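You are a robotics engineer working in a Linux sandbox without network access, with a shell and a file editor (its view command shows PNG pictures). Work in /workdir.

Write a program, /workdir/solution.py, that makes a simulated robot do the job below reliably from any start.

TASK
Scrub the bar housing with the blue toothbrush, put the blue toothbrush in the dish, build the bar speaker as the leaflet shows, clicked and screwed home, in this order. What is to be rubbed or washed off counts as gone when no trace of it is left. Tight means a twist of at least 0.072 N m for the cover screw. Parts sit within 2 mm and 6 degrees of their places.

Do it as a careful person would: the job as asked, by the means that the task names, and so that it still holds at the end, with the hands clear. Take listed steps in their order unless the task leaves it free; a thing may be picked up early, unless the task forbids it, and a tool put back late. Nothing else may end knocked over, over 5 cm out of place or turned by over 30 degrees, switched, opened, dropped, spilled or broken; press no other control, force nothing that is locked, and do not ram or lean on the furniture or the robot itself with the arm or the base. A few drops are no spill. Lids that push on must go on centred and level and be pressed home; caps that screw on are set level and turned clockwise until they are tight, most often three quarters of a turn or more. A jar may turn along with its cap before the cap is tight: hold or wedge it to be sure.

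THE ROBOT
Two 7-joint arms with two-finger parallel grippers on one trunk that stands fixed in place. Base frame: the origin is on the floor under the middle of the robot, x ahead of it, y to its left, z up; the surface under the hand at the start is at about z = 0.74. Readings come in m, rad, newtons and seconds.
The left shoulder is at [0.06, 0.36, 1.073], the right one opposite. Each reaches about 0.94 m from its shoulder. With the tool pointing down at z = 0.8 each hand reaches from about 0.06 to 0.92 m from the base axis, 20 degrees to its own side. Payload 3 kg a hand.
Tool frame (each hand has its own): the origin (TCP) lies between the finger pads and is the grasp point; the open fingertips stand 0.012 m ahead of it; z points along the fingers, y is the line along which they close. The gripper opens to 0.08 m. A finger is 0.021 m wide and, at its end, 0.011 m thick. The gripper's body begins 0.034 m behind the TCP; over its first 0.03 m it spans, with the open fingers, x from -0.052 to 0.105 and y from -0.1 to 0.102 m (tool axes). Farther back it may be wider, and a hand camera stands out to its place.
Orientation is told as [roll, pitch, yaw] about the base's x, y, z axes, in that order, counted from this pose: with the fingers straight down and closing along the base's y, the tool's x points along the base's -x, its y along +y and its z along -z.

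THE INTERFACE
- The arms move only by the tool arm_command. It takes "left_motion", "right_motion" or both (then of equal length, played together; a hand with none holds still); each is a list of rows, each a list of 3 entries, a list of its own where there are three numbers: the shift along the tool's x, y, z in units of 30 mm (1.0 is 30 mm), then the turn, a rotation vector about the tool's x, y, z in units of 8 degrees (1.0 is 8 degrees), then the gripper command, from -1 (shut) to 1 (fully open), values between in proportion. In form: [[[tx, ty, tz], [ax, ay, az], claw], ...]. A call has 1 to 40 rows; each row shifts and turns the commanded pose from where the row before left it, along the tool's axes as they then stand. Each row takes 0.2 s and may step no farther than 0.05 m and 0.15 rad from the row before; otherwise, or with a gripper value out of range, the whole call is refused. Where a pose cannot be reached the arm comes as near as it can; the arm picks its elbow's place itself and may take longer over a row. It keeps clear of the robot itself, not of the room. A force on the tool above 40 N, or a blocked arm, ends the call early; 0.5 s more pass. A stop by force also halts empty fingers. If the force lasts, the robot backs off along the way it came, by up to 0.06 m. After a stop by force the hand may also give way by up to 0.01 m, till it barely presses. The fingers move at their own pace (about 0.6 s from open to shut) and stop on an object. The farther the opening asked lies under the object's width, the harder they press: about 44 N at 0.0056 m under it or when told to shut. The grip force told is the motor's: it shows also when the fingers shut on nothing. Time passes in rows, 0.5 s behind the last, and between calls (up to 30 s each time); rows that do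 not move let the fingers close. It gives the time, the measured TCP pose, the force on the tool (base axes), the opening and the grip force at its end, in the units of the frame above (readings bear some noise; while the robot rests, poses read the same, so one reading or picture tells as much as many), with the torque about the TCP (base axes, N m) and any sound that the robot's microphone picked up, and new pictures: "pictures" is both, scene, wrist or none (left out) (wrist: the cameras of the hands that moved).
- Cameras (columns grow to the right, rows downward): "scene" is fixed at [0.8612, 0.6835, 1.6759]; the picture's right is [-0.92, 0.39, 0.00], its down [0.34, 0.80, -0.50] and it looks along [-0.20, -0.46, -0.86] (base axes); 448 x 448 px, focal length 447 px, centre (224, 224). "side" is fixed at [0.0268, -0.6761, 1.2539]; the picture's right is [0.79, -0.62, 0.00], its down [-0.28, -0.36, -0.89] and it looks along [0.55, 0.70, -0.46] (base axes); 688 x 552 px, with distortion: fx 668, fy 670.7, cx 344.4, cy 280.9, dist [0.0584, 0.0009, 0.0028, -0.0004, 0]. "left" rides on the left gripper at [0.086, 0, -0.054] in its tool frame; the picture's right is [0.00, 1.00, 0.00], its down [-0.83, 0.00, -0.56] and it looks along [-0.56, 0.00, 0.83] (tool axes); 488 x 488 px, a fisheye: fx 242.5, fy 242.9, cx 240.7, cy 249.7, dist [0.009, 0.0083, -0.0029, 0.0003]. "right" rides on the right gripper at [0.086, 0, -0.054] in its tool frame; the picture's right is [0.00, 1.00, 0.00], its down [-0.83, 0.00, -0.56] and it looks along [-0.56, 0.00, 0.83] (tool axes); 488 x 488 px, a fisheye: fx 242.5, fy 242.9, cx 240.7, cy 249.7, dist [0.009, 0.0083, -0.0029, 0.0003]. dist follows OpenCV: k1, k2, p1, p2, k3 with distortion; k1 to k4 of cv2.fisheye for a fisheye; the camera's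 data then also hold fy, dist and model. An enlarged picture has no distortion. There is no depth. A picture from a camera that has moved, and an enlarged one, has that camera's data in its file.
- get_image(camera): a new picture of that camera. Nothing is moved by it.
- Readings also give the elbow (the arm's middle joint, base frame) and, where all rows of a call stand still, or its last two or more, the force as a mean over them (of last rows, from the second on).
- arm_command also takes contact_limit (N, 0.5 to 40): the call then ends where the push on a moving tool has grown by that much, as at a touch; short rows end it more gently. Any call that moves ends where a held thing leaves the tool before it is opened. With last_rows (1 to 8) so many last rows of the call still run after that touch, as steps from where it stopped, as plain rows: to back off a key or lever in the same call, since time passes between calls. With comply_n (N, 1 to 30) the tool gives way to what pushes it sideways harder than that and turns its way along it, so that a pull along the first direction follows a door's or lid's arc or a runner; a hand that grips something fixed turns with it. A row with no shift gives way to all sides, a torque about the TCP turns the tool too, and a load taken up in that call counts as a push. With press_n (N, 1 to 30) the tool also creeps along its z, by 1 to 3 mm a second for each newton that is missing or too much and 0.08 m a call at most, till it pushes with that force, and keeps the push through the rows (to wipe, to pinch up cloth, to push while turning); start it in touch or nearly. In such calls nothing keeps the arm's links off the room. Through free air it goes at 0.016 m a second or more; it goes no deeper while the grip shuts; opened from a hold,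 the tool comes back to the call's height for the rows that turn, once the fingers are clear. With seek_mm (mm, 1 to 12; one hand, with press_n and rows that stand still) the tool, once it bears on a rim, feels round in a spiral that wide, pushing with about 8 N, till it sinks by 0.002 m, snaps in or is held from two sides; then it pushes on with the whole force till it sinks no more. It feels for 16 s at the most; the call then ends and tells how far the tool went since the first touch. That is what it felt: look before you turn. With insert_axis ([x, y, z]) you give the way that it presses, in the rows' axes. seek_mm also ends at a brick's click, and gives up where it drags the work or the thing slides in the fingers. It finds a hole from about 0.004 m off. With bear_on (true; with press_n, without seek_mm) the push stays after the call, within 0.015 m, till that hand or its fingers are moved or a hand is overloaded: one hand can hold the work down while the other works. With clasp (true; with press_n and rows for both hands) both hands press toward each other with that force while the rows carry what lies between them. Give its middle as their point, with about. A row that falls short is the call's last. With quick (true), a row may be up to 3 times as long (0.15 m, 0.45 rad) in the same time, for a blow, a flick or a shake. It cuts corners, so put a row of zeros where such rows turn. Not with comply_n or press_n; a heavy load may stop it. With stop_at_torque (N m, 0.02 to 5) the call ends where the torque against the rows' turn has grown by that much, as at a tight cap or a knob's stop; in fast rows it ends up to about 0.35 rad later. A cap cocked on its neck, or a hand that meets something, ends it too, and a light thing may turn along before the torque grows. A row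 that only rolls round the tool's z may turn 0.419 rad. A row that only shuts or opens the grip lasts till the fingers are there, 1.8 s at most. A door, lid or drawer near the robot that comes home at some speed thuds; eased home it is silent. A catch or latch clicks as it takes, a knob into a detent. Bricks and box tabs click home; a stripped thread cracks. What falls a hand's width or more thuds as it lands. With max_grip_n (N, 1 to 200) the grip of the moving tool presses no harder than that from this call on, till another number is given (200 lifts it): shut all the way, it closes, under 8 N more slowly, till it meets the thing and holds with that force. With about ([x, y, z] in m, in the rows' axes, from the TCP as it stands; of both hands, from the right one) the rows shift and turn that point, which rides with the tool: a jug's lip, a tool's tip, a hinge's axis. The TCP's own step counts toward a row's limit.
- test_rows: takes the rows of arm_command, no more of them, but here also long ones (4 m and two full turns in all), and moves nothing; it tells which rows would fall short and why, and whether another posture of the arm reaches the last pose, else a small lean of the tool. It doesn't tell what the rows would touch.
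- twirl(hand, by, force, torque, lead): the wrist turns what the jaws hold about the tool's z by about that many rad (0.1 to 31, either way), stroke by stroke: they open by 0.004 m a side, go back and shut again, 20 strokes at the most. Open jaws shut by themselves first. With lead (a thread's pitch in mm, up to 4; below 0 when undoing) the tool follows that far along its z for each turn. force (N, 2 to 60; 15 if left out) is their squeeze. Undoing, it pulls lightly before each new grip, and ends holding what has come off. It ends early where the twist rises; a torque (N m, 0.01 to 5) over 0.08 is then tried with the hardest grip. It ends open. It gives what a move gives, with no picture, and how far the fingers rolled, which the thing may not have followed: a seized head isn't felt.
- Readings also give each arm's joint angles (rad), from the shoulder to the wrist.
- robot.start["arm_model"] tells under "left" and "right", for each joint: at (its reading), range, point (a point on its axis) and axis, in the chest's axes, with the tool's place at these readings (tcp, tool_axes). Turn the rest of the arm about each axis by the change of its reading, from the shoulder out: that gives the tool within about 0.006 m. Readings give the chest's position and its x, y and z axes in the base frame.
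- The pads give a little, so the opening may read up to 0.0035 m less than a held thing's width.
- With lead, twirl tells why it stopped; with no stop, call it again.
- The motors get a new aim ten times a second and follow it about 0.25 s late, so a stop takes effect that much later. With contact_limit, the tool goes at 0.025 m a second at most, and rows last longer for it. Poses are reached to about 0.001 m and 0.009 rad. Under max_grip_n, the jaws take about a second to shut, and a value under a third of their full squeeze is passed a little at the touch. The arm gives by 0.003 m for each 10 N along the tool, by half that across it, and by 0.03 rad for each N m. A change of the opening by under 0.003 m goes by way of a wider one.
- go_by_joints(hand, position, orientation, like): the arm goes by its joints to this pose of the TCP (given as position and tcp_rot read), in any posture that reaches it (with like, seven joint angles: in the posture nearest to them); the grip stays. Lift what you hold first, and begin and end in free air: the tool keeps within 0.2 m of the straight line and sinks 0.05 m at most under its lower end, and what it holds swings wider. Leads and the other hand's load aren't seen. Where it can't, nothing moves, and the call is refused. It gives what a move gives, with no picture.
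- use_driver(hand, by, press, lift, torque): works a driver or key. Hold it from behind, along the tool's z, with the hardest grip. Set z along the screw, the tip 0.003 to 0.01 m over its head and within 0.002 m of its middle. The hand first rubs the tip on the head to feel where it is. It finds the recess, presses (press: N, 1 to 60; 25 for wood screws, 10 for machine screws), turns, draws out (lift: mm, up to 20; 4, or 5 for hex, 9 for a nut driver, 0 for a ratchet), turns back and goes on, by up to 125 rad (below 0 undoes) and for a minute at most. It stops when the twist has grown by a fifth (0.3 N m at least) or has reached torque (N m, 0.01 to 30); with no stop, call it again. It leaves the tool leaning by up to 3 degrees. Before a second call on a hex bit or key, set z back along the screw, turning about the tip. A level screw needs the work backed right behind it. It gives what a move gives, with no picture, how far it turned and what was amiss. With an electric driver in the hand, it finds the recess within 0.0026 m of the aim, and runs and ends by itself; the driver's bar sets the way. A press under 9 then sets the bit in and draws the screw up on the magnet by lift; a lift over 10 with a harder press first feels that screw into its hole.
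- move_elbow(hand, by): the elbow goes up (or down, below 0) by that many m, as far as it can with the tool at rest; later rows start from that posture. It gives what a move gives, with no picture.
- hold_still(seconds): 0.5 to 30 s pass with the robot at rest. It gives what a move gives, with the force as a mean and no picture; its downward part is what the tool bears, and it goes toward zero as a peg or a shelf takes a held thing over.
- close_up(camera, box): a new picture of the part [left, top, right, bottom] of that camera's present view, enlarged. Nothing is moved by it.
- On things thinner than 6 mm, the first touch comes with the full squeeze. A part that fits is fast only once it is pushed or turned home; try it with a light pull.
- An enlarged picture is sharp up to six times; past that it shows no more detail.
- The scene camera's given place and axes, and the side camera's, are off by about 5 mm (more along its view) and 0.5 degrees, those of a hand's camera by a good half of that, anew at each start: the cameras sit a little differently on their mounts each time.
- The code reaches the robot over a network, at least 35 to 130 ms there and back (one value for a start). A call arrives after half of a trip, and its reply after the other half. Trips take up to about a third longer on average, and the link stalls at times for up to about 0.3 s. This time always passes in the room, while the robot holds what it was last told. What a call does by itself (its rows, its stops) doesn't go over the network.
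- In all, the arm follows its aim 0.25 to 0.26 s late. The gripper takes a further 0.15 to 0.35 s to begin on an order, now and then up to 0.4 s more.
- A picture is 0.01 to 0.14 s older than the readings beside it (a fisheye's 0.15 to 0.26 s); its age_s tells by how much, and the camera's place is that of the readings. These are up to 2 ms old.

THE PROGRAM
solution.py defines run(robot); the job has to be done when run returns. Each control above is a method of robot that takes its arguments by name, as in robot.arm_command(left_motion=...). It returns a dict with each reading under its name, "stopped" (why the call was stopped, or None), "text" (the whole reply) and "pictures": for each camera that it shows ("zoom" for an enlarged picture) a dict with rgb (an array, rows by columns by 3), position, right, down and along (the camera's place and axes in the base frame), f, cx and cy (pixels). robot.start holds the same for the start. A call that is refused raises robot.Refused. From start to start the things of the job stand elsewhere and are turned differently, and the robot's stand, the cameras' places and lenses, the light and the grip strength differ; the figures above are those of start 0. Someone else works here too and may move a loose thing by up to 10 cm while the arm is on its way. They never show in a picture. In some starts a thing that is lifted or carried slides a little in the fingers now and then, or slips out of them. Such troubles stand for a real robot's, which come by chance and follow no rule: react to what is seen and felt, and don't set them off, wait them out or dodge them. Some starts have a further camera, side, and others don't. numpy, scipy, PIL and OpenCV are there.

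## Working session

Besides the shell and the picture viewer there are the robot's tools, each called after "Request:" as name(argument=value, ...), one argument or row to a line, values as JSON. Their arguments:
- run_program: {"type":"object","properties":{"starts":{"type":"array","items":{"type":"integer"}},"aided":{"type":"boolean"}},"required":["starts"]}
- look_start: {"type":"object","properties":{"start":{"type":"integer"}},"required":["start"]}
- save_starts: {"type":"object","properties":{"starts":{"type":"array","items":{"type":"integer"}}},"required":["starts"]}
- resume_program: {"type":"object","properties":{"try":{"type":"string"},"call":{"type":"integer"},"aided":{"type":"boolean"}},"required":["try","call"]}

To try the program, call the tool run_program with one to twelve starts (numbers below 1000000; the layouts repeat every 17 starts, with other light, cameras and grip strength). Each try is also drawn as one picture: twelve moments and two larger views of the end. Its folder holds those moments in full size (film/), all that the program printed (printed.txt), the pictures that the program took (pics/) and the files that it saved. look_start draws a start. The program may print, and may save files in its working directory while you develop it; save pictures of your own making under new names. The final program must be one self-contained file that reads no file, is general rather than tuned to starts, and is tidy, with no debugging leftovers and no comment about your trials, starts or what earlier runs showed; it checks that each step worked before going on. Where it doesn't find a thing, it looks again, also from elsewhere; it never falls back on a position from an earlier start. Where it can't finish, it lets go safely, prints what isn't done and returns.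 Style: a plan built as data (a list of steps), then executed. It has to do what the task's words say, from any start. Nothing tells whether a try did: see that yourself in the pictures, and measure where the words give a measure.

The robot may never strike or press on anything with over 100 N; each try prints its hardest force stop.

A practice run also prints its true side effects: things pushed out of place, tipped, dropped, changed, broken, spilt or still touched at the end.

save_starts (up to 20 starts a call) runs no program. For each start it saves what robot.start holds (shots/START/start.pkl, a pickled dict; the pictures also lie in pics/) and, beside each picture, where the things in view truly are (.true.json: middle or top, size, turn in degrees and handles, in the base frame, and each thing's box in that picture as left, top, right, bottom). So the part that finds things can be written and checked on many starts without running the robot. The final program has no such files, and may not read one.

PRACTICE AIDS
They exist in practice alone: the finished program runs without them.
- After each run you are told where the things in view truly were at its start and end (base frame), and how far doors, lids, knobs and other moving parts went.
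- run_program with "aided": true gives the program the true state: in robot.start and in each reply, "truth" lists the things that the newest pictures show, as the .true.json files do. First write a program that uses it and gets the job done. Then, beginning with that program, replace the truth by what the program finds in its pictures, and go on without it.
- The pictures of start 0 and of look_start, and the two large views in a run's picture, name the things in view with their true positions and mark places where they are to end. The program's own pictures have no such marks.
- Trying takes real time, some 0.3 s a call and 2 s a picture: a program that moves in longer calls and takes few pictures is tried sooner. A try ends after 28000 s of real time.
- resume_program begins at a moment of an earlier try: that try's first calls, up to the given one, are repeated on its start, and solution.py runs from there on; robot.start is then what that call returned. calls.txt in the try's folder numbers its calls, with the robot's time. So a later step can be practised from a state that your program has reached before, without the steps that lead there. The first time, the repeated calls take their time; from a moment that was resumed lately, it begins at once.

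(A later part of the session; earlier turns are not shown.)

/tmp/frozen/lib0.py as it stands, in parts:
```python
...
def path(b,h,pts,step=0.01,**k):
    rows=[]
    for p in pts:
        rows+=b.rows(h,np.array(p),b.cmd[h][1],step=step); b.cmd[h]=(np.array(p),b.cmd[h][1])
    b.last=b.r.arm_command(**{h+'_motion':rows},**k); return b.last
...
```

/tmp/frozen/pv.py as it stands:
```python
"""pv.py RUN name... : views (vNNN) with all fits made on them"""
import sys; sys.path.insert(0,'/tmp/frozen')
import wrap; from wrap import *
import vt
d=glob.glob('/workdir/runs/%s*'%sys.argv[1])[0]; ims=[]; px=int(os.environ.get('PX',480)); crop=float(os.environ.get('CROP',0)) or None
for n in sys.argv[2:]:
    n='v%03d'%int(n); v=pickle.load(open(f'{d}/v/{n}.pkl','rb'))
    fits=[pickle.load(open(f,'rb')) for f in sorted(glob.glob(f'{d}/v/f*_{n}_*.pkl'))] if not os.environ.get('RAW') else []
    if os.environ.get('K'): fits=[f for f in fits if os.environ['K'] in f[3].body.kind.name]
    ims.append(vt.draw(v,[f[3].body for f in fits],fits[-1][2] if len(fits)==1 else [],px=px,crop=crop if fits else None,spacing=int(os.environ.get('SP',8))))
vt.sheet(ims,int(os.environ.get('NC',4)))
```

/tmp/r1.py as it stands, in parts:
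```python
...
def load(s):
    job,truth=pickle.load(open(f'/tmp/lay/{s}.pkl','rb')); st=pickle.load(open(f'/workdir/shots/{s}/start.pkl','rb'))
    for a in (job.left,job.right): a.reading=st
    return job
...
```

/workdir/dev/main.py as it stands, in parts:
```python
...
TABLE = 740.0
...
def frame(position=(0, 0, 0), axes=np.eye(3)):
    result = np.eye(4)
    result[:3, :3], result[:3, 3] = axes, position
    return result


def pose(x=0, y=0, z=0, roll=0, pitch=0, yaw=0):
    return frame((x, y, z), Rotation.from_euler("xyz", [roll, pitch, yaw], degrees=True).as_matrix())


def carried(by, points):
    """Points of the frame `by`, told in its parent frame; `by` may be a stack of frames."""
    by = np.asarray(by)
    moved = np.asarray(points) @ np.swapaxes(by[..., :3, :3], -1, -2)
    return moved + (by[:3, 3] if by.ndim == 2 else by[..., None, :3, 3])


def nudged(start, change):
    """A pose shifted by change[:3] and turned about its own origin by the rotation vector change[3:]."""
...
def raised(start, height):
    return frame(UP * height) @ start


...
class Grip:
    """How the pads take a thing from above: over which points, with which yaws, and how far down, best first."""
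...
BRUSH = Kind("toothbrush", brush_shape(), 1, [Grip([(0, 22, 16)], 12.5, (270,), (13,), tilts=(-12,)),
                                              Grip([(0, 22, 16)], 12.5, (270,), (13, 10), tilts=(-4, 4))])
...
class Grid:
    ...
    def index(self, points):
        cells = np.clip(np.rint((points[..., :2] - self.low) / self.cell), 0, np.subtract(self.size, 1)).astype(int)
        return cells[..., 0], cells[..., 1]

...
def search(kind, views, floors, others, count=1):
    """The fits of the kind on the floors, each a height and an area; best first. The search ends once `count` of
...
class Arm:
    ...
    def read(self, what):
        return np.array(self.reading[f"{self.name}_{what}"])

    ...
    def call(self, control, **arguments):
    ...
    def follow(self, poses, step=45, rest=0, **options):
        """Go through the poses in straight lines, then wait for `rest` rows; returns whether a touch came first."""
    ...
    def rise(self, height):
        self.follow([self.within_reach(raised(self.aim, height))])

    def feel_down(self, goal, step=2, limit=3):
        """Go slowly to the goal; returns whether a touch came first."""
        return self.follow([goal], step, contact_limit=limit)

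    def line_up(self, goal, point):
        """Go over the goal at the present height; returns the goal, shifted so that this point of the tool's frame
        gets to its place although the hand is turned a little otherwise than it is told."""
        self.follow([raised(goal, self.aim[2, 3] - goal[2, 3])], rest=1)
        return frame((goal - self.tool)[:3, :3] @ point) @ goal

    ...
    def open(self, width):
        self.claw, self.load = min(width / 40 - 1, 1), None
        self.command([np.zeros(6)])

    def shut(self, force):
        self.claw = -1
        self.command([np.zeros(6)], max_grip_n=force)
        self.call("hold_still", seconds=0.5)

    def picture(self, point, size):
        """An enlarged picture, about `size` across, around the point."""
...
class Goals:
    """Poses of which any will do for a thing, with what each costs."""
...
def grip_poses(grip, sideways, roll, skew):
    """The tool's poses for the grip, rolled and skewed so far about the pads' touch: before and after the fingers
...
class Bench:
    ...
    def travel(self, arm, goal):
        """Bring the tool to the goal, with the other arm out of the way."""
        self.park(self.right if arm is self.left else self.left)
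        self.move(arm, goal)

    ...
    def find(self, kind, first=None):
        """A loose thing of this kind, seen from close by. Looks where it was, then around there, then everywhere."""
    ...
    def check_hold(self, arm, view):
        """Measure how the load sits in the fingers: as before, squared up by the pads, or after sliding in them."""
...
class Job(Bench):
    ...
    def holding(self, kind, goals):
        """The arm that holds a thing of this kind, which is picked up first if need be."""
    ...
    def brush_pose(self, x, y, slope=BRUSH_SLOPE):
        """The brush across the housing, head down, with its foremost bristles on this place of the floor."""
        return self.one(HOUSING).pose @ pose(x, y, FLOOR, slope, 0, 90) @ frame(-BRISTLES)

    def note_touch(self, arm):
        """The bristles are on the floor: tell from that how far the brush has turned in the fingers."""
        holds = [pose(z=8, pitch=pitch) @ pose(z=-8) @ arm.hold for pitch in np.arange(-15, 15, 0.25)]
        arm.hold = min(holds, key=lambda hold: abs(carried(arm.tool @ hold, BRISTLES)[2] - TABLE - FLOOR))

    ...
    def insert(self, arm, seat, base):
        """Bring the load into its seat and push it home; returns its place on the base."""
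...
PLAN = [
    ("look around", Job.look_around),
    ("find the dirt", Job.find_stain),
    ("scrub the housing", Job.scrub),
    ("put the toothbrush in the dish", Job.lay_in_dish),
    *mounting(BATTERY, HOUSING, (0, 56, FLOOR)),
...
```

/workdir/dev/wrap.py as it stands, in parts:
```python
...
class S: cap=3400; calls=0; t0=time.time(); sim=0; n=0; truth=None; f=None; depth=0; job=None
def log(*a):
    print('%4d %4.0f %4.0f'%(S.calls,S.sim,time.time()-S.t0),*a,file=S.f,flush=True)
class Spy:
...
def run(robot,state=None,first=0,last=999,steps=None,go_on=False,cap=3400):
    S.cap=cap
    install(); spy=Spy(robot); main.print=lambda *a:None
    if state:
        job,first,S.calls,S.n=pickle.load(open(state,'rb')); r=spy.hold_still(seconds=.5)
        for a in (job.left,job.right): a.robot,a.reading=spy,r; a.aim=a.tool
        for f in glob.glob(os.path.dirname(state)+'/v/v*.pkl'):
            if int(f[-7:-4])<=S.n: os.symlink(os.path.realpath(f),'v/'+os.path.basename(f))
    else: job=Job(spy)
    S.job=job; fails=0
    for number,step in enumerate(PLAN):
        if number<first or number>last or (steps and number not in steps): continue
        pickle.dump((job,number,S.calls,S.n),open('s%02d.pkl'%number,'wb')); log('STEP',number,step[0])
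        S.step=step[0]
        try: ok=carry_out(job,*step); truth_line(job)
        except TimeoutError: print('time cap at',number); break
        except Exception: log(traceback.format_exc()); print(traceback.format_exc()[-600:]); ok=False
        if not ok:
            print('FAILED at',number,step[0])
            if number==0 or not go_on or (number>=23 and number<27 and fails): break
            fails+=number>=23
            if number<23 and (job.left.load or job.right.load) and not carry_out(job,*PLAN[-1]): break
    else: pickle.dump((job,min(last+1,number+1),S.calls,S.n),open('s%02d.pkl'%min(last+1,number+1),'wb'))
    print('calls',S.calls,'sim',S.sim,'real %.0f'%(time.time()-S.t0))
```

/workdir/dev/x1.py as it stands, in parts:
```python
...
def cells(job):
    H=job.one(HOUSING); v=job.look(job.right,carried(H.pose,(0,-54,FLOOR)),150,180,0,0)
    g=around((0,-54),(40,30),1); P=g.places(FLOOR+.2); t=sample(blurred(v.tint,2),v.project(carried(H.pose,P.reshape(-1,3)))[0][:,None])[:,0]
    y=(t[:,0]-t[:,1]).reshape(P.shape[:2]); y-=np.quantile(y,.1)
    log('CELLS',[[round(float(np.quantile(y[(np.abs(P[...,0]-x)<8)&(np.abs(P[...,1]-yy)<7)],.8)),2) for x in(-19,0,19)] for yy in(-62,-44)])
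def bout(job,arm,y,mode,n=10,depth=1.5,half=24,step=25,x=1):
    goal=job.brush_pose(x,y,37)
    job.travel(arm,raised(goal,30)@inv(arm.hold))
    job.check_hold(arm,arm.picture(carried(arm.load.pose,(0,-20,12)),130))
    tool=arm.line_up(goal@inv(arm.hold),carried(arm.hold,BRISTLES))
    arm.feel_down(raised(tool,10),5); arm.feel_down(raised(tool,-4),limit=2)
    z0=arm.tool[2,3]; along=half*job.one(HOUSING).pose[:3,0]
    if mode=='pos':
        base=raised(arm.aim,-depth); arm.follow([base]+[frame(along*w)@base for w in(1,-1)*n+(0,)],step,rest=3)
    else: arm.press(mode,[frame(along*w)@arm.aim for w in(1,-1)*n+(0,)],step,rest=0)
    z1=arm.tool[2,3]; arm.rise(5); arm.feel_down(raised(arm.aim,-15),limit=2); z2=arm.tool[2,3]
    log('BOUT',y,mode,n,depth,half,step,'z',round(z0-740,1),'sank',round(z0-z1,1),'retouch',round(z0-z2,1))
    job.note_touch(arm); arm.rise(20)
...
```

Request:
resume_program(
  try="054_start15",
  call=67,
)

```text
start 15: the program ran to its end; ended at 383 s after 99 calls; force stops 0; side effects: bar brush is still touched; picture: runs/055_start15/film.png
truly, at the start (base frame, m): blue toothbrush middle [0.81, 0.129, 0.758], turned -90.0 degrees; bar housing middle [0.565, -0.03, 0.764], turned -90.0 degrees; bar dish top [0.825, -0.115, 0.744], turned -90.0 degrees; bar cover middle [0.704, 0.014, 0.754], turned -92.0 degrees; driver gasket middle [0.529, 0.362, 0.752], turned -79.0 degrees; bar driver middle [0.933, 0.277, 0.753], turned 49.0 degrees; bass tube middle [0.81, 0.305, 0.755], turned -141.0 degrees; driver gasket middle [0.53, 0.269, 0.752], turned -90.0 degrees; bar driver middle [0.638, 0.3, 0.753], turned -37.0 degrees; bass tube middle [0.751, 0.451, 0.755], turned -138.0 degrees; bar battery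 middle [0.465, -0.114, 0.749], turned 176.0 degrees; main board middle [0.705, -0.307, 0.755], turned 95.0 degrees; driver clamp middle [0.68, 0.441, 0.751], turned -102.0 degrees; rubber foot middle [0.549, -0.532, 0.747], turned 1.0 degrees; driver clamp middle [0.891, 0.378, 0.751], turned -162.0 degrees; rubber foot middle [0.49, -0.3, 0.747], turned 170.0 degrees
truly, at the end (base frame, m): blue toothbrush middle [0.531, 0.611, 1.044], turned 0.0 degrees; bar housing middle [0.565, -0.03, 0.764], turned -90.0 degrees; bar dish top [0.825, -0.115, 0.744], turned -90.0 degrees; bar cover middle [0.704, 0.014, 0.754], turned -92.0 degrees; driver gasket middle [0.529, 0.362, 0.752], turned -79.0 degrees; bar driver middle [0.933, 0.277, 0.753], turned 49.0 degrees; bass tube middle [0.81, 0.305, 0.755], turned -141.0 degrees; driver gasket middle [0.53, 0.269, 0.752], turned -90.0 degrees; bar driver middle [0.638, 0.3, 0.753], turned -37.0 degrees; bass tube middle [0.751, 0.451, 0.755], turned -138.0 degrees; bar battery middle [0.465, -0.114, 0.749], turned 176.0 degrees; main board middle [0.705, -0.307, 0.755], turned 95.0 degrees; driver clamp middle [0.68, 0.441, 0.751], turned -102.0 degrees; rubber foot middle [0.549, -0.532, 0.747], turned 1.0 degrees; driver clamp middle [0.891, 0.378, 0.751], turned -162.0 degrees; rubber foot middle [0.49, -0.3, 0.747], turned 170.0 degrees
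calls 166 sim 382.4 real 317
```

```bash
cd /workdir; grep -E "CELLS|BOUT|SETB|fit tooth" runs/055_start15/log.txt | cut -c1-150;  W=140 dev/lgm 055 2 2 | grep "arm l" | sed -n 8,30p
```

```text
  75  166  104   fit toothbrush [809.9 129.3   9.9   0.3   0.1  -0. ] d [-0.1  0.   0.3  0.2  0.1  0. ] e0.79 c0.92 o0.93 n1395  v022 v023
  83  183  119 CELLS [[0.1, 0.31, 0.21], [0.18, 0.37, 0.36]]
  88  196  132   fit toothbrush [493.5 -91.4  98.   36.4  -0.2  89.9] d [ 0.4  0.1  0.1  0.1 -0.5  0.2] e0.71 c0.71 o1.00 n530  v025
  94  208  145 BOUT -62 pos 5 1.5 24 25 z 96.5 sank 2.0 retouch 3.3
 101  224  161 CELLS [[0.24, 0.36, 0.28], [0.27, 0.35, 0.33]]
 106  236  174   fit toothbrush [493.5 -91.1  98.9  34.9   0.1  90. ] d [ 0.8  0.1  0.3 -0.  -1.7  0.2] e0.69 c0.80 o1.00 n550  v027
 112  249  185 BOUT -62 pos 5 1.5 24 25 z 97.0 sank 1.3 retouch 2.7
 117  262  198 CELLS [[0.24, 0.35, 0.28], [0.26, 0.35, 0.33]]
 122  275  210   fit toothbrush [493.  -75.3  97.5  37.1  -0.1  89.6] d [-0.3 -0.4 -0.   0.2  0.2 -0.3] e0.59 c0.65 o1.00 n505  v029
 128  286  220 BOUT -44 1 5 1.5 24 25 z 98.4 sank 5.7 retouch 6.4
 133  300  235 CELLS [[0.21, 0.34, 0.24], [0.28, 0.35, 0.32]]
 138  313  248   fit toothbrush [494.3 -73.8  99.4  34.4   0.1  89.9] d [ 0.8 -0.   0.6 -0.  -2.5 -0. ] e0.64 c0.68 o1.00 n510  v031
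 144  326  259 BOUT -44 pos 5 2.5 24 25 z 97.9 sank 2.9 retouch 3.7
 149  339  272 CELLS [[0.22, 0.34, 0.24], [0.28, 0.35, 0.32]]
 154  352  285   fit toothbrush [493.4 -90.4  98.9  34.9  -0.5  90. ] d [ 0.7  0.   0.5 -0.1 -2.1  0. ] e0.65 c0.63 o1.00 n475  v033
 161  369  301 BOUT -62 pos 10 2.5 24 25 z 97.0 sank 2.5 retouch 3.9
 166  382  317 CELLS [[0.24, 0.34, 0.26], [0.26, 0.34, 0.33]]
 85 193 127 . arm l 23 [484.1 -91.6 135.2] [ 0.1 25. -0.2] F [ 0.6 -0.6 -0.4] o12.4 q18,40,29 
 86 194 129 . arm l 3 conta=6 [484. -91.5 124.2] [ 0.1 24.9 -0.2] F [ 0.2 0.8 -0.2] o12.4 q18,41,29 
 89 197 133 . arm l 2 [483.2 -91.5 124.4] [ 0. 25.5 -0.2] F [-0.1 -0.8 0.1] o12.4 q18,41,29 
 90 198 135 . arm l 4 conta=3 [483.3 -92.4 104.3] [ 0.1 25.5 -0.2] F [ 0.2 0.4 -0.7] o12.4 q19,43,28 
 91 200 137 . arm l 7 conta=2 [483.7 -91.9 96.5] [ 0. 25.4 -0.1] F [ 0.1 0. -0.1] o12.4 q19,44,28 TOUCH
 92 206 142 . arm l 24 [483.3 -91.1 94.5] [ 0. 25.4 -0.2] F [ 0.4 -0.6 -0.5] o12.4 q19,44,27 
 93 207 143 . arm l 1 [483.5 -92. 99.6] [ 0. 25.5 -0.2] F [ 0.1 0.3 -0.9] o12.4 q19,44,28 
 94 208 145 . arm l 8 conta=2 [483.8 -92. 93.2] [ 0. 25.4 -0.2] F [0. 0.8 0.5] o12.4 q20,44,27 TOUCH
 95 209 146 . arm l 1 [482.8 -91. 113. ] [ 0.1 25.5 -0.2] F [-0.2 0. -0.2] o12.4 q19,42,28 
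 96 211 148 . arm l 2 [483.3 -90.9 164.2] [ 0. 25.4 -0.2] F [-0.2 0.4 -0.1] o12.4 q18,37,29 
 98 218 154 . arm l 23 [512.1 610.8 314.6] [ 0. -0.2 -0.3] F [-0.6 0.7 0.1] o12.4 q-3,-5,-26 
 103 234 169 . arm l 23 [480.6 -90.8 134.9] [-0.2 25.9 -0.5] F [ 0.2 -0.3 0.9] o12.4 q35,37,9 
 104 235 170 . arm l 3 conta=6 [483.6 -91.1 124.7] [-0.2 25.9 -0.4] F [-0.8 0.3 0.1] o12.4 q35,38,9 
 107 238 175 . arm l 2 [483.5 -91.4 125. ] [ 0.1 28. -0.3] F [-0.2 -0.1 -0.2] o12.4 q34,39,9 
 108 239 176 . arm l 5 conta=3 [483.5 -92.5 104.3] [ 0.1 28. -0.3] F [ 0.2 -0.3 -0.1] o12.4 q34,41,9 
 109 241 178 . arm l 7 conta=2 [483.3 -92.5 97. ] [ 0.1 28. -0.3] F [0.5 0.1 0.1] o12.4 q35,42,9 TOUCH
 110 247 182 . arm l 24 [483.7 -91.9 95.7] [ 0.1 27.8 -0.4] F [-0.5 -0.6 1. ] o11.8 q34,42,10 
 111 247 183 . arm l 1 [483.4 -91.7 100.7] [ 0.2 27.8 -0.4] F [-0.1 1. 0. ] o11.8 q34,42,10 
 112 249 185 . arm l 8 conta=2 [484.2 -91.9 94.3] [ 0.1 27.7 -0.4] F [-0.1 1. 0.6] o11.8 q34,42,10 TOUCH
 113 250 186 . arm l 1 [483.5 -91.6 113.1] [ 0.2 27.8 -0.4] F [-0.2 -0.1 -0.4] o11.8 q34,40,10 
 114 256 192 . arm l 26 [510. 612. 311.7] [-0.2 0.3 0.1] F [ 1.3 -0.2 -1.4] o11.8 q-5,-4,-24 
 119 272 206 . arm l 22 [482. -75.1 130.2] [-0.2 27.6 -0.6] F [-0.4 0.3 -0.2] o11.8 q32,36,10 
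 120 273 207 . arm l 2 conta=6 [484.1 -74.8 123.7] [-0.2 27.6 -0.6] F [0.4 0. 0.2] o11.8 q32,37,10 
```

```bash
cd /workdir && for r in 038* 04[0-9]_* 05[0-4]_*; do :; done; for d in runs/03[89]* runs/04* runs/05[0-4]*; do f=$d/log.txt; [ -f $f ] || continue; python3 - $f <<'E'
import sys,re
L=open(sys.argv[1]).read().split('\n'); st=None; out=[]; prev=None; o=None; dirt=[]; arm=''
for l in L:
    m=re.search(r'STEP \d+ (.*)',l)
    if m: st=m.group(1)
    if st and 'scrub' in st:
        m=re.search(r'\. arm (\w) .*?\[\s*(\S+)\s+(\S+)\s+(\S+)\s*\] \[\s*(\S+)\s+(\S+)\s+(\S+)\s*\].* o([\d.]+)',l)
        if m:
            z=float(m.group(4))
            if 'press=' in l: out.append('%.0f'%(prev-z)); o=m.group(8); arm=m.group(1); p=m.group(6)
            prev=z
        if ' dirt ' in l: out.append('D'+l.split('dirt')[1].split()[0])
if out and o: print(sys.argv[1][5:-8],arm,o,p,' '.join(out[:40]))
E
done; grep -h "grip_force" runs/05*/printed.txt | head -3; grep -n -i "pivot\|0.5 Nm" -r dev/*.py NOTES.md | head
```

```text
038_start0 l 11.9 39.2 D1321 10 3 2 4 5 4 D0
047_start17 l 12.2 54.5 D1331 5 3 2 1 1 2 D469 6 4 2 2 2 1 D449 1 1 2 1 1 2 D436 2 2 1 2 5 3 D431 Dis 6
047_start18 l 11.7 45.2 D1333 2 2 2 2 1 0 D455 1 1 0 1 1 0 D439 0 0 1 1 0 1 D0
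047_start21 l 12.4 47.3 D1317 5 4 4 4 6 4 D444 2 3 5 2 5 2 4 5 3 5
050_start17 l 12.0 49.2 D1286 7 3 2 3 2 2 2 2 2 2 1 1 D0
050_start24 l 0.0 82.4 D1333 10 9 7 6 5 7 11 13 11 0 0 0 0 0 -0 0 -0 0 0 -0 -0 -0 0 1 0 0 -0 0 1
050_start27 l 12.6 64. D1293 8 4 6 4 4 4 3 3 4 7 9 11 D0
054_start15 l 12.2 66. 13 9 8 12 15 15 16 3 -1 -2 -0 0 -0 0
dev/main.py:616:    """Where a body may be: near its pose, shifted along and turned about the axes of `pivot` by about `spread`."""
dev/main.py:619:    pivot: np.ndarray = None
dev/main.py:625:        if self.pivot is None:
dev/main.py:626:            self.pivot = frame(self.body.middle)
dev/main.py:629:        return self.pivot @ nudged(np.eye(4), changes) @ inv(self.pivot) @ self.body.pose
dev/main.py:679:        rows = [edge_equations(view, body, guess.pivot, *outline, window * share)
dev/main.py:699:def edge_equations(view, body, pivot, points, directions, lengths, window):
dev/main.py:707:    for about, sign in ((pivot, 1), (camera, -1)):
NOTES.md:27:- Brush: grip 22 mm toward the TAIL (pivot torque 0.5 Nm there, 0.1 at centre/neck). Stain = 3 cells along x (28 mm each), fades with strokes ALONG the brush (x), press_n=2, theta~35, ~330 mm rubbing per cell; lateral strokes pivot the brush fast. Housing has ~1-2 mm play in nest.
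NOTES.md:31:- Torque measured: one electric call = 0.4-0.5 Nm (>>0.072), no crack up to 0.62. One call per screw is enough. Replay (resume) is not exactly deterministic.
```

```bash
cd /workdir && export OMP_NUM_THREADS=1 && cat dev/pv.py | head -30; PX=420 NC=4 RAW=1 python3 dev/pv.py 054_start15 22 23 24 27 28 31 32 37
```

```text
"""pv.py RUN name... : views (vNNN) with all fits made on them"""
import sys; sys.path.insert(0,'/workdir/dev')
import wrap; from wrap import *
import vt
d=glob.glob('/workdir/runs/%s*'%sys.argv[1])[0]; ims=[]; px=int(os.environ.get('PX',480)); crop=float(os.environ.get('CROP',0)) or None
for n in sys.argv[2:]:
    n='v%03d'%int(n); v=pickle.load(open(f'{d}/v/{n}.pkl','rb'))
    fits=[pickle.load(open(f,'rb')) for f in sorted(glob.glob(f'{d}/v/f*_{n}_*.pkl'))] if not os.environ.get('RAW') else []
    if os.environ.get('K'): fits=[f for f in fits if os.environ['K'] in f[3].body.kind.name]
    ims.append(vt.draw(v,[f[3].body for f in fits],fits[-1][2] if len(fits)==1 else [],px=px,crop=crop if fits else None,spacing=int(os.environ.get('SP',8))))
vt.sheet(ims,int(os.environ.get('NC',4)))
```

View /tmp/a.png

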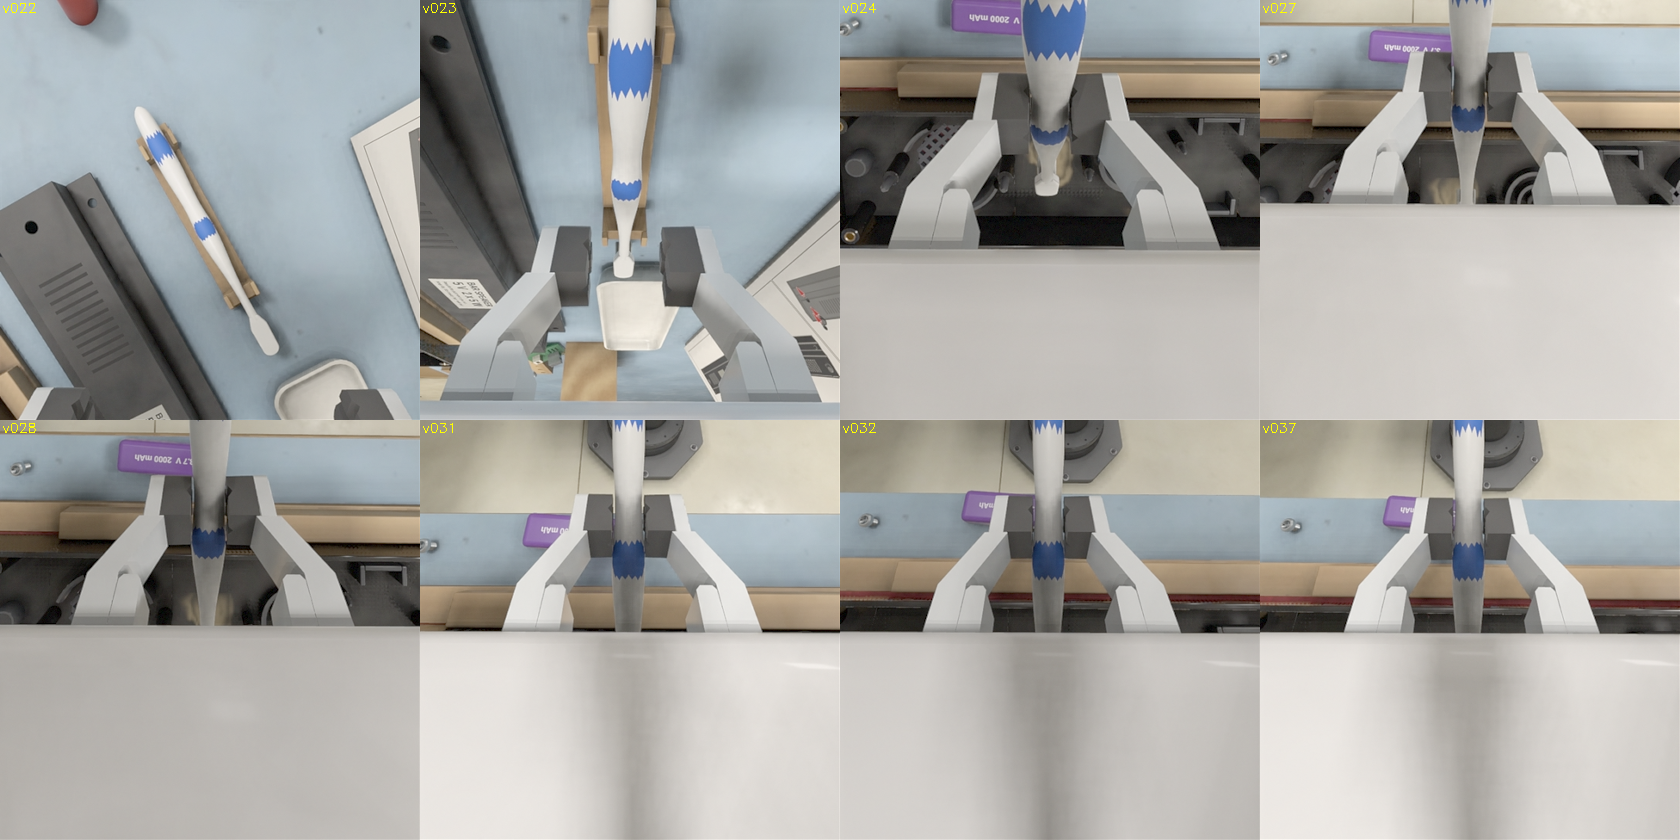

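```bash
cd /workdir && cat > dev/x2.py <<'E'
import sys; sys.path.insert(0,'/workdir/dev')
import wrap
from wrap import *
def run(robot,state,ys,tilt=-12):
    def act(job):
        arm=job.left; b=job.find(BRUSH); B=b.pose; first=True
        for y in ys:
            g=Grip([(0,y,16)],12.5,(270,),(13,),tilts=(tilt,)); T=B@grip_poses(g,False,0,0)[0][0]
            if first: arm.open(20); job.travel(arm,raised(T,30)); first=False
            arm.follow([T],10,rest=1); arm.shut(200); t0=arm.read('torque'); out=[]
            P=T@pose(z=3)
            for a in (3,6):
                R=nudged(P,np.r_[0,0,0,B[:3,0]*a])@pose(z=-3)
                arm.follow([R],rest=2); out.append(round(float((arm.read('torque')-t0)@B[:3,0]),2))
            arm.call('hold_still',seconds=1.5); out.append(round(float((arm.read('torque')-t0)@B[:3,0]),2))
            log('TORQUE',y,out,'o%.1f'%arm.opening,'g',arm.read('grip_force'),arm.read('force'))
            arm.open(20)
        arm.rise(50); job.find(BRUSH)
    main.PLAN[2]=('x',act); wrap.run(robot,state=state,last=2,cap=400)
E
cat > solution.py <<'E'
import sys; sys.path.insert(0,'/workdir/dev')
import x2
def run(robot): x2.run(robot,'/workdir/runs/054_start15/s02.pkl',[22,26,30,34,38,44,50,16,8,0,-8,-16,-26])
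E
```

```text
(no output)
```

Request:
resume_program(
  try="054_start15",
  call=67,
)

```text
start 15: the program ran to its end; ended at 291 s after 102 calls; force stops 0; side effects: none; picture: runs/056_start15/film.png
truly, at the start (base frame, m): blue toothbrush middle [0.81, 0.129, 0.758], turned -90.0 degrees; bar housing middle [0.565, -0.03, 0.764], turned -90.0 degrees; bar dish top [0.825, -0.115, 0.744], turned -90.0 degrees; bar cover middle [0.704, 0.014, 0.754], turned -92.0 degrees; driver gasket middle [0.529, 0.362, 0.752], turned -79.0 degrees; bar driver middle [0.933, 0.277, 0.753], turned 49.0 degrees; bass tube middle [0.81, 0.305, 0.755], turned -141.0 degrees; driver gasket middle [0.53, 0.269, 0.752], turned -90.0 degrees; bar driver middle [0.638, 0.3, 0.753], turned -37.0 degrees; bass tube middle [0.751, 0.451, 0.755], turned -138.0 degrees; bar battery middle [0.465, -0.114, 0.749], turned 176.0 degrees; main board middle [0.705, -0.307, 0.755], turned 95.0 degrees; driver clamp middle [0.68, 0.441, 0.751], turned -102.0 degrees; rubber foot middle [0.549, -0.532, 0.747], turned 1.0 degrees; driver clamp middle [0.891, 0.378, 0.751], turned -162.0 degrees; rubber foot middle [0.49, -0.3, 0.747], turned 170.0 degrees
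truly, at the end (base frame, m): blue toothbrush middle [0.81, 0.126, 0.758], turned -90.0 degrees; bar housing middle [0.565, -0.03, 0.764], turned -90.0 degrees; bar dish top [0.825, -0.115, 0.744], turned -90.0 degrees; bar cover middle [0.704, 0.014, 0.754], turned -92.0 degrees; bar driver middle [0.933, 0.277, 0.753], turned 49.0 degrees; bass tube middle [0.81, 0.305, 0.755], turned -141.0 degrees; driver gasket middle [0.53, 0.269, 0.752], turned -90.0 degrees; bar driver middle [0.638, 0.3, 0.753], turned -37.0 degrees; bass tube middle [0.751, 0.451, 0.755], turned -138.0 degrees; bar battery middle [0.465, -0.114, 0.749], turned 176.0 degrees; main board middle [0.705, -0.307, 0.755], turned 95.0 degrees; rubber foot middle [0.549, -0.532, 0.747], turned 1.0 degrees; driver clamp middle [0.891, 0.378, 0.751], turned -162.0 degrees; rubber foot middle [0.49, -0.3, 0.747], turned 170.0 degrees; radio module middle [0.54, -0.481, 0.75], turned -64.0 degrees; cover screw middle [0.474, -0.215, 0.747], turned 5.0 degrees
calls 169 sim 290.4 real 143
```

```bash
cd /workdir; grep -E "TORQUE|SETB|search" runs/056_start15/log.txt | cut -c1-150
```

```text
  71  157    8   search toothbrush | [810.  129.3   9.7   0.1   0.    0. ] e0.86 c0.91 q0.75 v022
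  80  172   20 TORQUE 22 [-0.23, -0.23, -0.26] o12.2 g 28.6 [0.5 0.  1.8]
  87  181   31 TORQUE 26 [-0.16, -0.21, -0.2] o12.1 g 28.7 [0.3 0.  2.2]
  94  190   41 TORQUE 30 [-0.26, -0.33, -0.34] o12.2 g 29.0 [ 0.6 -0.9  3.7]
 101  200   51 TORQUE 34 [-0.25, -0.23, -0.3] o12.5 g 28.9 [0.  0.1 3.5]
 108  209   62 TORQUE 38 [-0.28, -0.27, -0.29] o12.4 g 28.9 [-1.  -0.7  3. ]
 115  218   71 TORQUE 44 [-0.19, -0.31, -0.3] o12.4 g 28.2 [-0.1 -0.4  3.1]
 122  227   80 TORQUE 50 [-0.31, -0.33, -0.31] o12.2 g 28.7 [-0.1  0.2  2.9]
 129  237   90 TORQUE 16 [-0.06, -0.31, -0.26] o12.4 g 28.8 [-0.6  1.   3.9]
 136  246  101 TORQUE 8 [-0.09, -0.19, -0.18] o12.3 g 29.1 [-0.1  0.2  2.9]
 143  255  111 TORQUE 0 [-0.06, -0.06, -0.03] o12.1 g 28.8 [ 0.8 -0.5  0.6]
 150  265  119 TORQUE -8 [-0.02, -0.06, -0.0] o11.6 g 29.1 [-0.5 -0.5  0.5]
 157  274  127 TORQUE -16 [-0.02, -0.0, -0.05] o10.4 g 28.9 [0.3 1.  0.3]
 164  283  135 TORQUE -26 [-0.05, -0.05, -0.06] o9.3 g 29.1 [-0.1  0.4  0.4]
 169  290  143   search toothbrush | [810.4 126.3   9.8   0.1  -0.    0.1] e0.86 c0.92 q0.75 v023
```

```bash
cd /workdir && python3 - <<'E'
s=open('dev/x1.py').read()
s=s[:s.index('def bout')]+'''
def bout(job,arm,y,n=5,depth=2,slope=37,step=15):
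    goal=job.brush_pose(1,y,slope)
    job.travel(arm,raised(goal,30)@inv(arm.hold))
    job.check_hold(arm,arm.picture(carried(arm.load.pose,(0,-20,12)),130))
    tool=arm.line_up(goal@inv(arm.hold),carried(arm.hold,BRISTLES))
    arm.feel_down(raised(tool,10),5); arm.feel_down(raised(tool,-4),limit=2)
    z0=arm.tool[2,3]; X=job.one(HOUSING).pose[:3,0]; base=arm.aim
    at=lambda x,z: frame(X*x+UP*z)@base
    cyc=[at(-24,2),at(-23,-depth),at(-8,-depth),at(8,-depth),at(24,-depth),at(24,3)]
    arm.follow([at(0,3)]+cyc[:4],50); f0=arm.read('force'),arm.read('torque')[1],arm.tool[2,3]-z0
    arm.follow(cyc[4:]+cyc*n+cyc[:4],50); f1=arm.read('force'),arm.read('torque')[1],arm.tool[2,3]-z0
    arm.follow(cyc[4:]+[at(0,4)],50)
    arm.feel_down(raised(arm.aim,-15),limit=2); z2=arm.tool[2,3]
    log('BOUT',y,n,depth,slope,'z',round(z0-740,1),'retouch',round(z0-z2,1),*f0,'|',*f1)
    job.note_touch(arm); arm.rise(20)
def run(robot,state,todo):
    BRUSH.grips=[Grip([(0,30,16)],12.5,(270,),(13,),tilts=(-12,))]
    def act(job):
        arm=job.holding(BRUSH,Goals(job.brush_pose(0,-54)[None],np.zeros(1)))
        for a in todo: bout(job,arm,*a); cells(job)
    main.PLAN[2]=('x',act); wrap.run(robot,state=state,last=2,cap=600)
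'''
open('dev/x3.py','w').write(s)
E
cat > solution.py <<'E'
import sys; sys.path.insert(0,'/workdir/dev')
import x3
def run(robot): x3.run(robot,'/workdir/runs/054_start15/s02.pkl',[(-62,8,2),(-62,8,3),(-44,8,3,45)])
E
```

```text
(no output)
```

Request:
resume_program(
  try="054_start15",
  call=67,
)

```text
start 15: the program ran to its end; ended at 309 s after 65 calls; force stops 0; side effects: bar brush is still touched; picture: runs/057_start15/film.png
truly, at the start (base frame, m): blue toothbrush middle [0.81, 0.129, 0.758], turned -90.0 degrees; bar housing middle [0.565, -0.03, 0.764], turned -90.0 degrees; bar dish top [0.825, -0.115, 0.744], turned -90.0 degrees; bar cover middle [0.704, 0.014, 0.754], turned -92.0 degrees; driver gasket middle [0.529, 0.362, 0.752], turned -79.0 degrees; bar driver middle [0.933, 0.277, 0.753], turned 49.0 degrees; bass tube middle [0.81, 0.305, 0.755], turned -141.0 degrees; driver gasket middle [0.53, 0.269, 0.752], turned -90.0 degrees; bar driver middle [0.638, 0.3, 0.753], turned -37.0 degrees; bass tube middle [0.751, 0.451, 0.755], turned -138.0 degrees; bar battery middle [0.465, -0.114, 0.749], turned 176.0 degrees; main board middle [0.705, -0.307, 0.755], turned 95.0 degrees; driver clamp middle [0.68, 0.441, 0.751], turned -102.0 degrees; rubber foot middle [0.549, -0.532, 0.747], turned 1.0 degrees; driver clamp middle [0.891, 0.378, 0.751], turned -162.0 degrees; rubber foot middle [0.49, -0.3, 0.747], turned 170.0 degrees
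truly, at the end (base frame, m): blue toothbrush middle [0.54, 0.611, 1.044], turned 0.0 degrees; bar housing middle [0.565, -0.03, 0.764], turned -90.0 degrees; bar dish top [0.825, -0.115, 0.744], turned -90.0 degrees; bar cover middle [0.704, 0.014, 0.754], turned -92.0 degrees; driver gasket middle [0.529, 0.362, 0.752], turned -79.0 degrees; bar driver middle [0.933, 0.277, 0.753], turned 49.0 degrees; bass tube middle [0.81, 0.305, 0.755], turned -141.0 degrees; driver gasket middle [0.53, 0.269, 0.752], turned -90.0 degrees; bar driver middle [0.638, 0.3, 0.753], turned -37.0 degrees; bass tube middle [0.751, 0.451, 0.755], turned -138.0 degrees; bar battery middle [0.465, -0.114, 0.749], turned 176.0 degrees; main board middle [0.705, -0.307, 0.755], turned 95.0 degrees; driver clamp middle [0.68, 0.441, 0.751], turned -102.0 degrees; rubber foot middle [0.549, -0.532, 0.747], turned 1.0 degrees; driver clamp middle [0.891, 0.378, 0.751], turned -162.0 degrees; rubber foot middle [0.49, -0.3, 0.747], turned 170.0 degrees
calls 132 sim 309.3 real 251
```

```bash
cd /workdir; grep -E "CELLS|BOUT|SETB|fit tooth" runs/057_start15/log.txt | cut -c1-210
```

```text
  75  165   21   fit toothbrush [809.9 129.5  10.2   0.3  -0.   -0. ] d [-0.   0.1  0.7  0.2 -0.  -0. ] e0.80 c0.92 o0.93 n1430  v022 v023
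  83  178   41   fit toothbrush [493.5 -90.6  97.6  36.9   0.2  90. ] d [ 0.1  0.   0.   0.1 -0.1  0.1] e0.70 c0.63 o1.00 n540  v024
  91  200   75 BOUT -62 8 2 37 z 101.2 retouch 3.5 [-1.5 -0.1  0.4] 0.02 -2.0 | [-0.3  0.3 -0.8] -0.04 -2.199999999999932
  96  214   99 CELLS [[0.24, 0.35, 0.28], [0.27, 0.35, 0.33]]
 101  227  122   fit toothbrush [492.6 -91.5  98.5  35.3  -0.2  90. ] d [ 0.8  0.2  0.5  0.1 -1.6  0.2] e0.73 c0.73 o1.00 n550  v026
 109  248  155 BOUT -62 8 3 37 z 101.3 retouch 4.3 [-0.4  0.3  0.3] 0.02 -3.0 | [-0.1  0.1 -0.1] -0.03 -3.6000000000000227
 114  262  178 CELLS [[0.24, 0.35, 0.28], [0.27, 0.35, 0.33]]
 119  274  198   fit toothbrush [499.9 -74.4 107.1  45.8   0.2  89.2] d [-0.3 -0.2 -0.2 -0.1  0.6 -0.2] e0.68 c0.57 o1.00 n530  v028
 127  296  229 BOUT -44 8 3 45 z 113.9 retouch 3.2 [-0.7 -1.   2. ] -0.11 -2.1000000000000227 | [-0.2  0.2  0.2] 0.0 -1.6000000000000227
 132  309  251 CELLS [[0.21, 0.34, 0.24], [0.27, 0.35, 0.33]]
```

```bash
cd /workdir; W=140 dev/lgm 057 2 2 | sed -n 14,28p; cat solution.py
```

```text
 81 177 37 . arm l 3 conta=6 [477.5 -90.5 128.5] [-0.3 24.8 -0.2] F [ 0. 0.4 -1. ] o12.2 q32,36,12 
 83 178 41 pic v024 left
 83 178 41 fit toothbrush [493.5 -90.6 97.6 36.9 0.2 90. ] d [ 0.1 0. 0. 0.1 -0.1 0.1] e0.70 c0.63 o1.00 n540 v024
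 84 180 43 . arm l 2 [477.3 -90.5 128.5] [-0.3 24.9 -0.2] F [-0.1 -0.4 -0.1] o12.2 q32,36,12 
 85 182 46 . arm l 4 conta=3 [477. -91.4 108.7] [-0.3 24.8 -0.2] F [-0.3 -0.4 -0.4] o12.2 q32,38,12 
 86 183 49 . arm l 7 conta=2 [477.1 -91.6 101.2] [-0.3 24.8 -0.1] F [ 0.4 0.7 -0.2] o12.2 q32,39,12 TOUCH
 87 185 51 . arm l 5 [485.3 -91.7 99.2] [-0.3 24.9 -0.1] F [-1.5 -0.1 0.4] o12.2 q32,40,12 
 88 194 64 . arm l 40 [452.1 -91.1 99.2] [-0.3 24.9 -0.2] F [ 0.5 -0.5 -0.5] o12.2 q33,37,13 
 89 197 69 . arm l 14 [483.6 -91.7 99. ] [-0.3 24.9 -0.2] F [-0.3 0.3 -0.8] o12.2 q32,40,12 
 90 198 72 . arm l 3 [477.5 -90.7 104.1] [-0.3 24.8 -0.2] F [ 0. 0.3 -0.8] o12.2 q32,39,13 
 91 200 75 . arm l 8 conta=2 [477.1 -92.1 97.7] [-0.3 24.8 -0.2] F [ 0. 0.8 -0.4] o12.2 q32,40,13 TOUCH
 91 200 75 BOUT -62 8 2 37 z 101.2 retouch 3.5 [-1.5 -0.1 0.4] 0.02 -2.0 | [-0.3 0.3 -0.8] -0.04 -2.199999999999932
 92 201 77 . arm l 1 [477.1 -91.4 117.8] [-0.3 24.9 -0.1] F [ 0.2 -0.1 -0.4] o12.2 q32,38,13 
 93 207 88 . arm l 26 [510.9 611.9 315.4] [-0.1 0. 0.1] F [ 0.1 -0.5 0.2] o12.2 q-7,-5,-22 
 94 212 95 . arm r 17 [591.2 -98.7 120.8] [ 0. 8.8 -30.1] F [ 0.4 -0.8 0.2] o79.9 q18,27,7 
import sys; sys.path.insert(0,'/workdir/dev')
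import x3
def run(robot): x3.run(robot,'/workdir/runs/054_start15/s02.pkl',[(-62,8,2),(-62,8,3),(-44,8,3,45)])
```

```bash
cd /workdir && cat > dev/x4.py <<'E'
import sys; sys.path.insert(0,'/workdir/dev')
import wrap
from wrap import *
def run(robot):
    S.f=open('log.txt','w'); job=pickle.load(open('/workdir/runs/057_start15/s02.pkl','rb'))[0]
    arm=job.left; arm.robot=Spy(robot); arm.call('hold_still',seconds=.5); arm.aim=arm.tool; arm.claw=-1; base=arm.tool; base[2,3]=TABLE
    def go(x,z):
        arm.follow([frame((x,0,z))@base],rest=4); log('AT',x,z,np.round(arm.tool[2,3]-TABLE,2),arm.read('force'),arm.read('torque')[1])
    for z in (103,102,101,100,99,98,97,96,97,98,99): go(0,z)
    for x,z in [(0,95),(5,95),(10,95),(15,95),(15,94),(10,94),(5,94),(0,94),(0,92),(5,92),(10,92)]: go(x,z)
E
cat > solution.py <<'E'
import sys; sys.path.insert(0,'/workdir/dev')
import x4
def run(robot): x4.run(robot)
E
```

```text
(no output)
```

Request:
resume_program(
  try="057_start15",
  call=85,
)

```text
start 15: the program ran to its end; ended at 218 s after 23 calls; force stops 0; side effects: bar brush is still touched; picture: runs/058_start15/film.png
truly, at the start (base frame, m): blue toothbrush middle [0.81, 0.129, 0.758], turned -90.0 degrees; bar housing middle [0.565, -0.03, 0.764], turned -90.0 degrees; bar dish top [0.825, -0.115, 0.744], turned -90.0 degrees; bar cover middle [0.704, 0.014, 0.754], turned -92.0 degrees; driver gasket middle [0.529, 0.362, 0.752], turned -79.0 degrees; bar driver middle [0.933, 0.277, 0.753], turned 49.0 degrees; bass tube middle [0.81, 0.305, 0.755], turned -141.0 degrees; driver gasket middle [0.53, 0.269, 0.752], turned -90.0 degrees; bar driver middle [0.638, 0.3, 0.753], turned -37.0 degrees; bass tube middle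 [0.751, 0.451, 0.755], turned -138.0 degrees; bar battery middle [0.465, -0.114, 0.749], turned 176.0 degrees; main board middle [0.705, -0.307, 0.755], turned 95.0 degrees; driver clamp middle [0.68, 0.441, 0.751], turned -102.0 degrees; rubber foot middle [0.549, -0.532, 0.747], turned 1.0 degrees; driver clamp middle [0.891, 0.378, 0.751], turned -162.0 degrees; rubber foot middle [0.49, -0.3, 0.747], turned 170.0 degrees
truly, at the end (base frame, m): blue toothbrush middle [0.51, -0.091, 0.81], turned 0.0 degrees; bar housing middle [0.565, -0.03, 0.764], turned -90.0 degrees; bar dish top [0.825, -0.115, 0.744], turned -90.0 degrees; bar cover middle [0.704, 0.014, 0.754], turned -92.0 degrees; driver gasket middle [0.529, 0.362, 0.752], turned -79.0 degrees; bar driver middle [0.933, 0.277, 0.753], turned 49.0 degrees; bass tube middle [0.81, 0.305, 0.755], turned -141.0 degrees; driver gasket middle [0.53, 0.269, 0.752], turned -90.0 degrees; bar driver middle [0.638, 0.3, 0.753], turned -37.0 degrees; bass tube middle [0.751, 0.451, 0.755], turned -138.0 degrees; bar battery middle [0.465, -0.114, 0.749], turned 176.0 degrees; main board middle [0.705, -0.307, 0.755], turned 95.0 degrees; driver clamp middle [0.68, 0.441, 0.751], turned -102.0 degrees; rubber foot middle [0.549, -0.532, 0.747], turned 1.0 degrees; driver clamp middle [0.891, 0.378, 0.751], turned -162.0 degrees; rubber foot middle [0.49, -0.3, 0.747], turned 170.0 degrees
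```

```bash
cd /workdir; grep -E " AT " runs/058_start15/log.txt | cut -c1-210
```

```text
   2  184   31 AT 0 103 103.6 [ 0.2 -0.6  0. ] -0.02
   3  186   33 AT 0 102 102.0 [-0.3  0.  -0.4] -0.03
   4  187   35 AT 0 101 100.9 [-0.2  0.5  0.6] -0.07
   5  189   38 AT 0 100 100.5 [-0.8 -0.6  3.1] -0.15
   6  191   40 AT 0 99 99.5 [-1.4  0.6  3. ] -0.17
   7  192   43 AT 0 98 97.8 [-0.9 -0.1  3.5] -0.16
   8  194   46 AT 0 97 97.2 [-1.1 -1.1  2.9] -0.18
   9  196   49 AT 0 96 95.7 [-1.  -0.5  2.6] -0.19
  10  197   51 AT 0 97 96.0 [0.3 0.2 0.8] -0.09
  11  199   54 AT 0 98 97.1 [ 0.4  0.1 -0.9] 0.01
  12  200   56 AT 0 99 98.9 [ 1.1 -0.4  0.2] -0.02
  13  202   59 AT 0 95 95.8 [0.  0.5 0.9] -0.05
  14  204   62 AT 5 95 95.3 [-0.5 -0.9  1.3] -0.19
  15  205   65 AT 10 95 95.3 [ 0.5 -1.5 -0.1] -0.06
  16  207   68 AT 15 95 94.6 [-1.3 -1.2  1.4] -0.17
  17  208   70 AT 15 94 94.3 [-1.   0.4  2.2] -0.24
  18  210   73 AT 10 94 93.2 [0.  0.1 0.2] 0.0
  19  212   76 AT 5 94 93.6 [-0.3 -0.3  0. ] 0.0
  20  213   78 AT 0 94 94.1 [ 0.2  0.1 -0.6] 0.04
  21  215   81 AT 0 92 92.9 [-0.7 -0.1  1.8] -0.11
  22  217   83 AT 5 92 92.5 [-2.3  0.5  1.9] -0.16
  23  218   86 AT 10 92 92.1 [-2.  -0.9  2.7] -0.18
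```

```bash
cd /workdir && python3 - <<'E'
s=open('dev/x1.py').read()
s=s[:s.index('def bout')]+'''
Job.brush_pose=lambda s,x,y,slope=50: s.one(HOUSING).pose@pose(x,y,FLOOR,slope,0,-90)@frame(-BRISTLES)
def bout(job,arm,y,n=5,depth=2,slope=50,look=True):
    goal=job.brush_pose(0,y,slope)
    job.travel(arm,raised(goal,30)@inv(arm.hold))
    job.check_hold(arm,arm.picture(carried(arm.load.pose,(0,-20,12)),130))
    tool=arm.line_up(goal@inv(arm.hold),carried(arm.hold,BRISTLES))
    arm.feel_down(raised(tool,10),5); arm.feel_down(raised(tool,-4),1,limit=2)
    z0=arm.tool[2,3]; X=-job.one(HOUSING).pose[:3,0]; base=arm.aim
    at=lambda x,z: frame(X*x+UP*z)@base
    cyc=[at(-25,3),at(-24,-depth),at(-8,-depth),at(8,-depth),at(24,-depth),at(26,4)]
    rd=lambda:(arm.read('force'),arm.read('torque')[1],round(arm.tool[2,3]-z0,1))
    arm.follow([at(0,4)]+cyc[:3],45,rest=2); log('  F',*rd())
    arm.follow(cyc[3:4],45,rest=2); log('  F',*rd())
    arm.follow(cyc[4:5],45,rest=2); log('  F',*rd())
    for k in range(2): arm.follow(cyc[5-k:]+cyc*(n//2-1)+cyc[:4],45,rest=2); log('  F',*rd())
    arm.follow(cyc[4:]+[at(0,4)],45)
    arm.feel_down(raised(arm.aim,-15),1,limit=2); z2=arm.tool[2,3]
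    log('BOUT',y,n,depth,slope,'z',round(z0-740,1),round(z0-tool[2,3],1),'retouch',round(z0-z2,1))
    arm.rise(20)
    if look: cells(job)
def run(robot,state,todo):
    BRUSH.grips=[Grip([(0,30,16)],12.5,(270,),(13,),tilts=(-12,))]
    def act(job):
        arm=job.holding(BRUSH,Goals(job.brush_pose(0,-54)[None],np.zeros(1)))
        for a in todo: bout(job,arm,*a)
    main.PLAN[2]=('x',act); wrap.run(robot,state=state,last=2,cap=600)
'''
open('dev/x3.py','w').write(s)
E
cat > solution.py <<'E'
import sys; sys.path.insert(0,'/workdir/dev')
import x3
def run(robot): x3.run(robot,'/workdir/runs/054_start15/s02.pkl',[(-62,10,1.5,52),(-44,10,2,58)])
E
```

```text
(no output)
```

Request:
resume_program(
  try="054_start15",
  call=67,
)

```text
start 15: the program ran to its end; ended at 281 s after 51 calls; force stops 0; side effects: bar brush is still touched; picture: runs/059_start15/film.png
truly, at the start (base frame, m): blue toothbrush middle [0.81, 0.129, 0.758], turned -90.0 degrees; bar housing middle [0.565, -0.03, 0.764], turned -90.0 degrees; bar dish top [0.825, -0.115, 0.744], turned -90.0 degrees; bar cover middle [0.704, 0.014, 0.754], turned -92.0 degrees; driver gasket middle [0.529, 0.362, 0.752], turned -79.0 degrees; bar driver middle [0.933, 0.277, 0.753], turned 49.0 degrees; bass tube middle [0.81, 0.305, 0.755], turned -141.0 degrees; driver gasket middle [0.53, 0.269, 0.752], turned -90.0 degrees; bar driver middle [0.638, 0.3, 0.753], turned -37.0 degrees; bass tube middle [0.751, 0.451, 0.755], turned -138.0 degrees; bar battery middle [0.465, -0.114, 0.749], turned 176.0 degrees; main board middle [0.705, -0.307, 0.755], turned 95.0 degrees; driver clamp middle [0.68, 0.441, 0.751], turned -102.0 degrees; rubber foot middle [0.549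, -0.532, 0.747], turned 1.0 degrees; driver clamp middle [0.891, 0.378, 0.751], turned -162.0 degrees; rubber foot middle [0.49, -0.3, 0.747], turned 170.0 degrees
truly, at the end (base frame, m): blue toothbrush middle [0.538, 0.612, 1.04], turned 1.0 degrees; bar housing middle [0.564, -0.03, 0.764], turned -90.0 degrees; bar dish top [0.825, -0.115, 0.744], turned -90.0 degrees; bar cover middle [0.704, 0.014, 0.754], turned -92.0 degrees; driver gasket middle [0.529, 0.362, 0.752], turned -79.0 degrees; bar driver middle [0.933, 0.277, 0.753], turned 49.0 degrees; bass tube middle [0.81, 0.305, 0.755], turned -141.0 degrees; driver gasket middle [0.53, 0.269, 0.752], turned -90.0 degrees; bar driver middle [0.638, 0.3, 0.753], turned -37.0 degrees; bass tube middle [0.751, 0.451, 0.755], turned -138.0 degrees; bar battery middle [0.465, -0.114, 0.749], turned 176.0 degrees; main board middle [0.705, -0.307, 0.755], turned 95.0 degrees; driver clamp middle [0.68, 0.441, 0.751], turned -102.0 degrees; rubber foot middle [0.549, -0.532, 0.747], turned 1.0 degrees; driver clamp middle [0.891, 0.378, 0.751], turned -162.0 degrees; rubber foot middle [0.49, -0.3, 0.747], turned 170.0 degrees
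calls 118 sim 280.4 real 196
```

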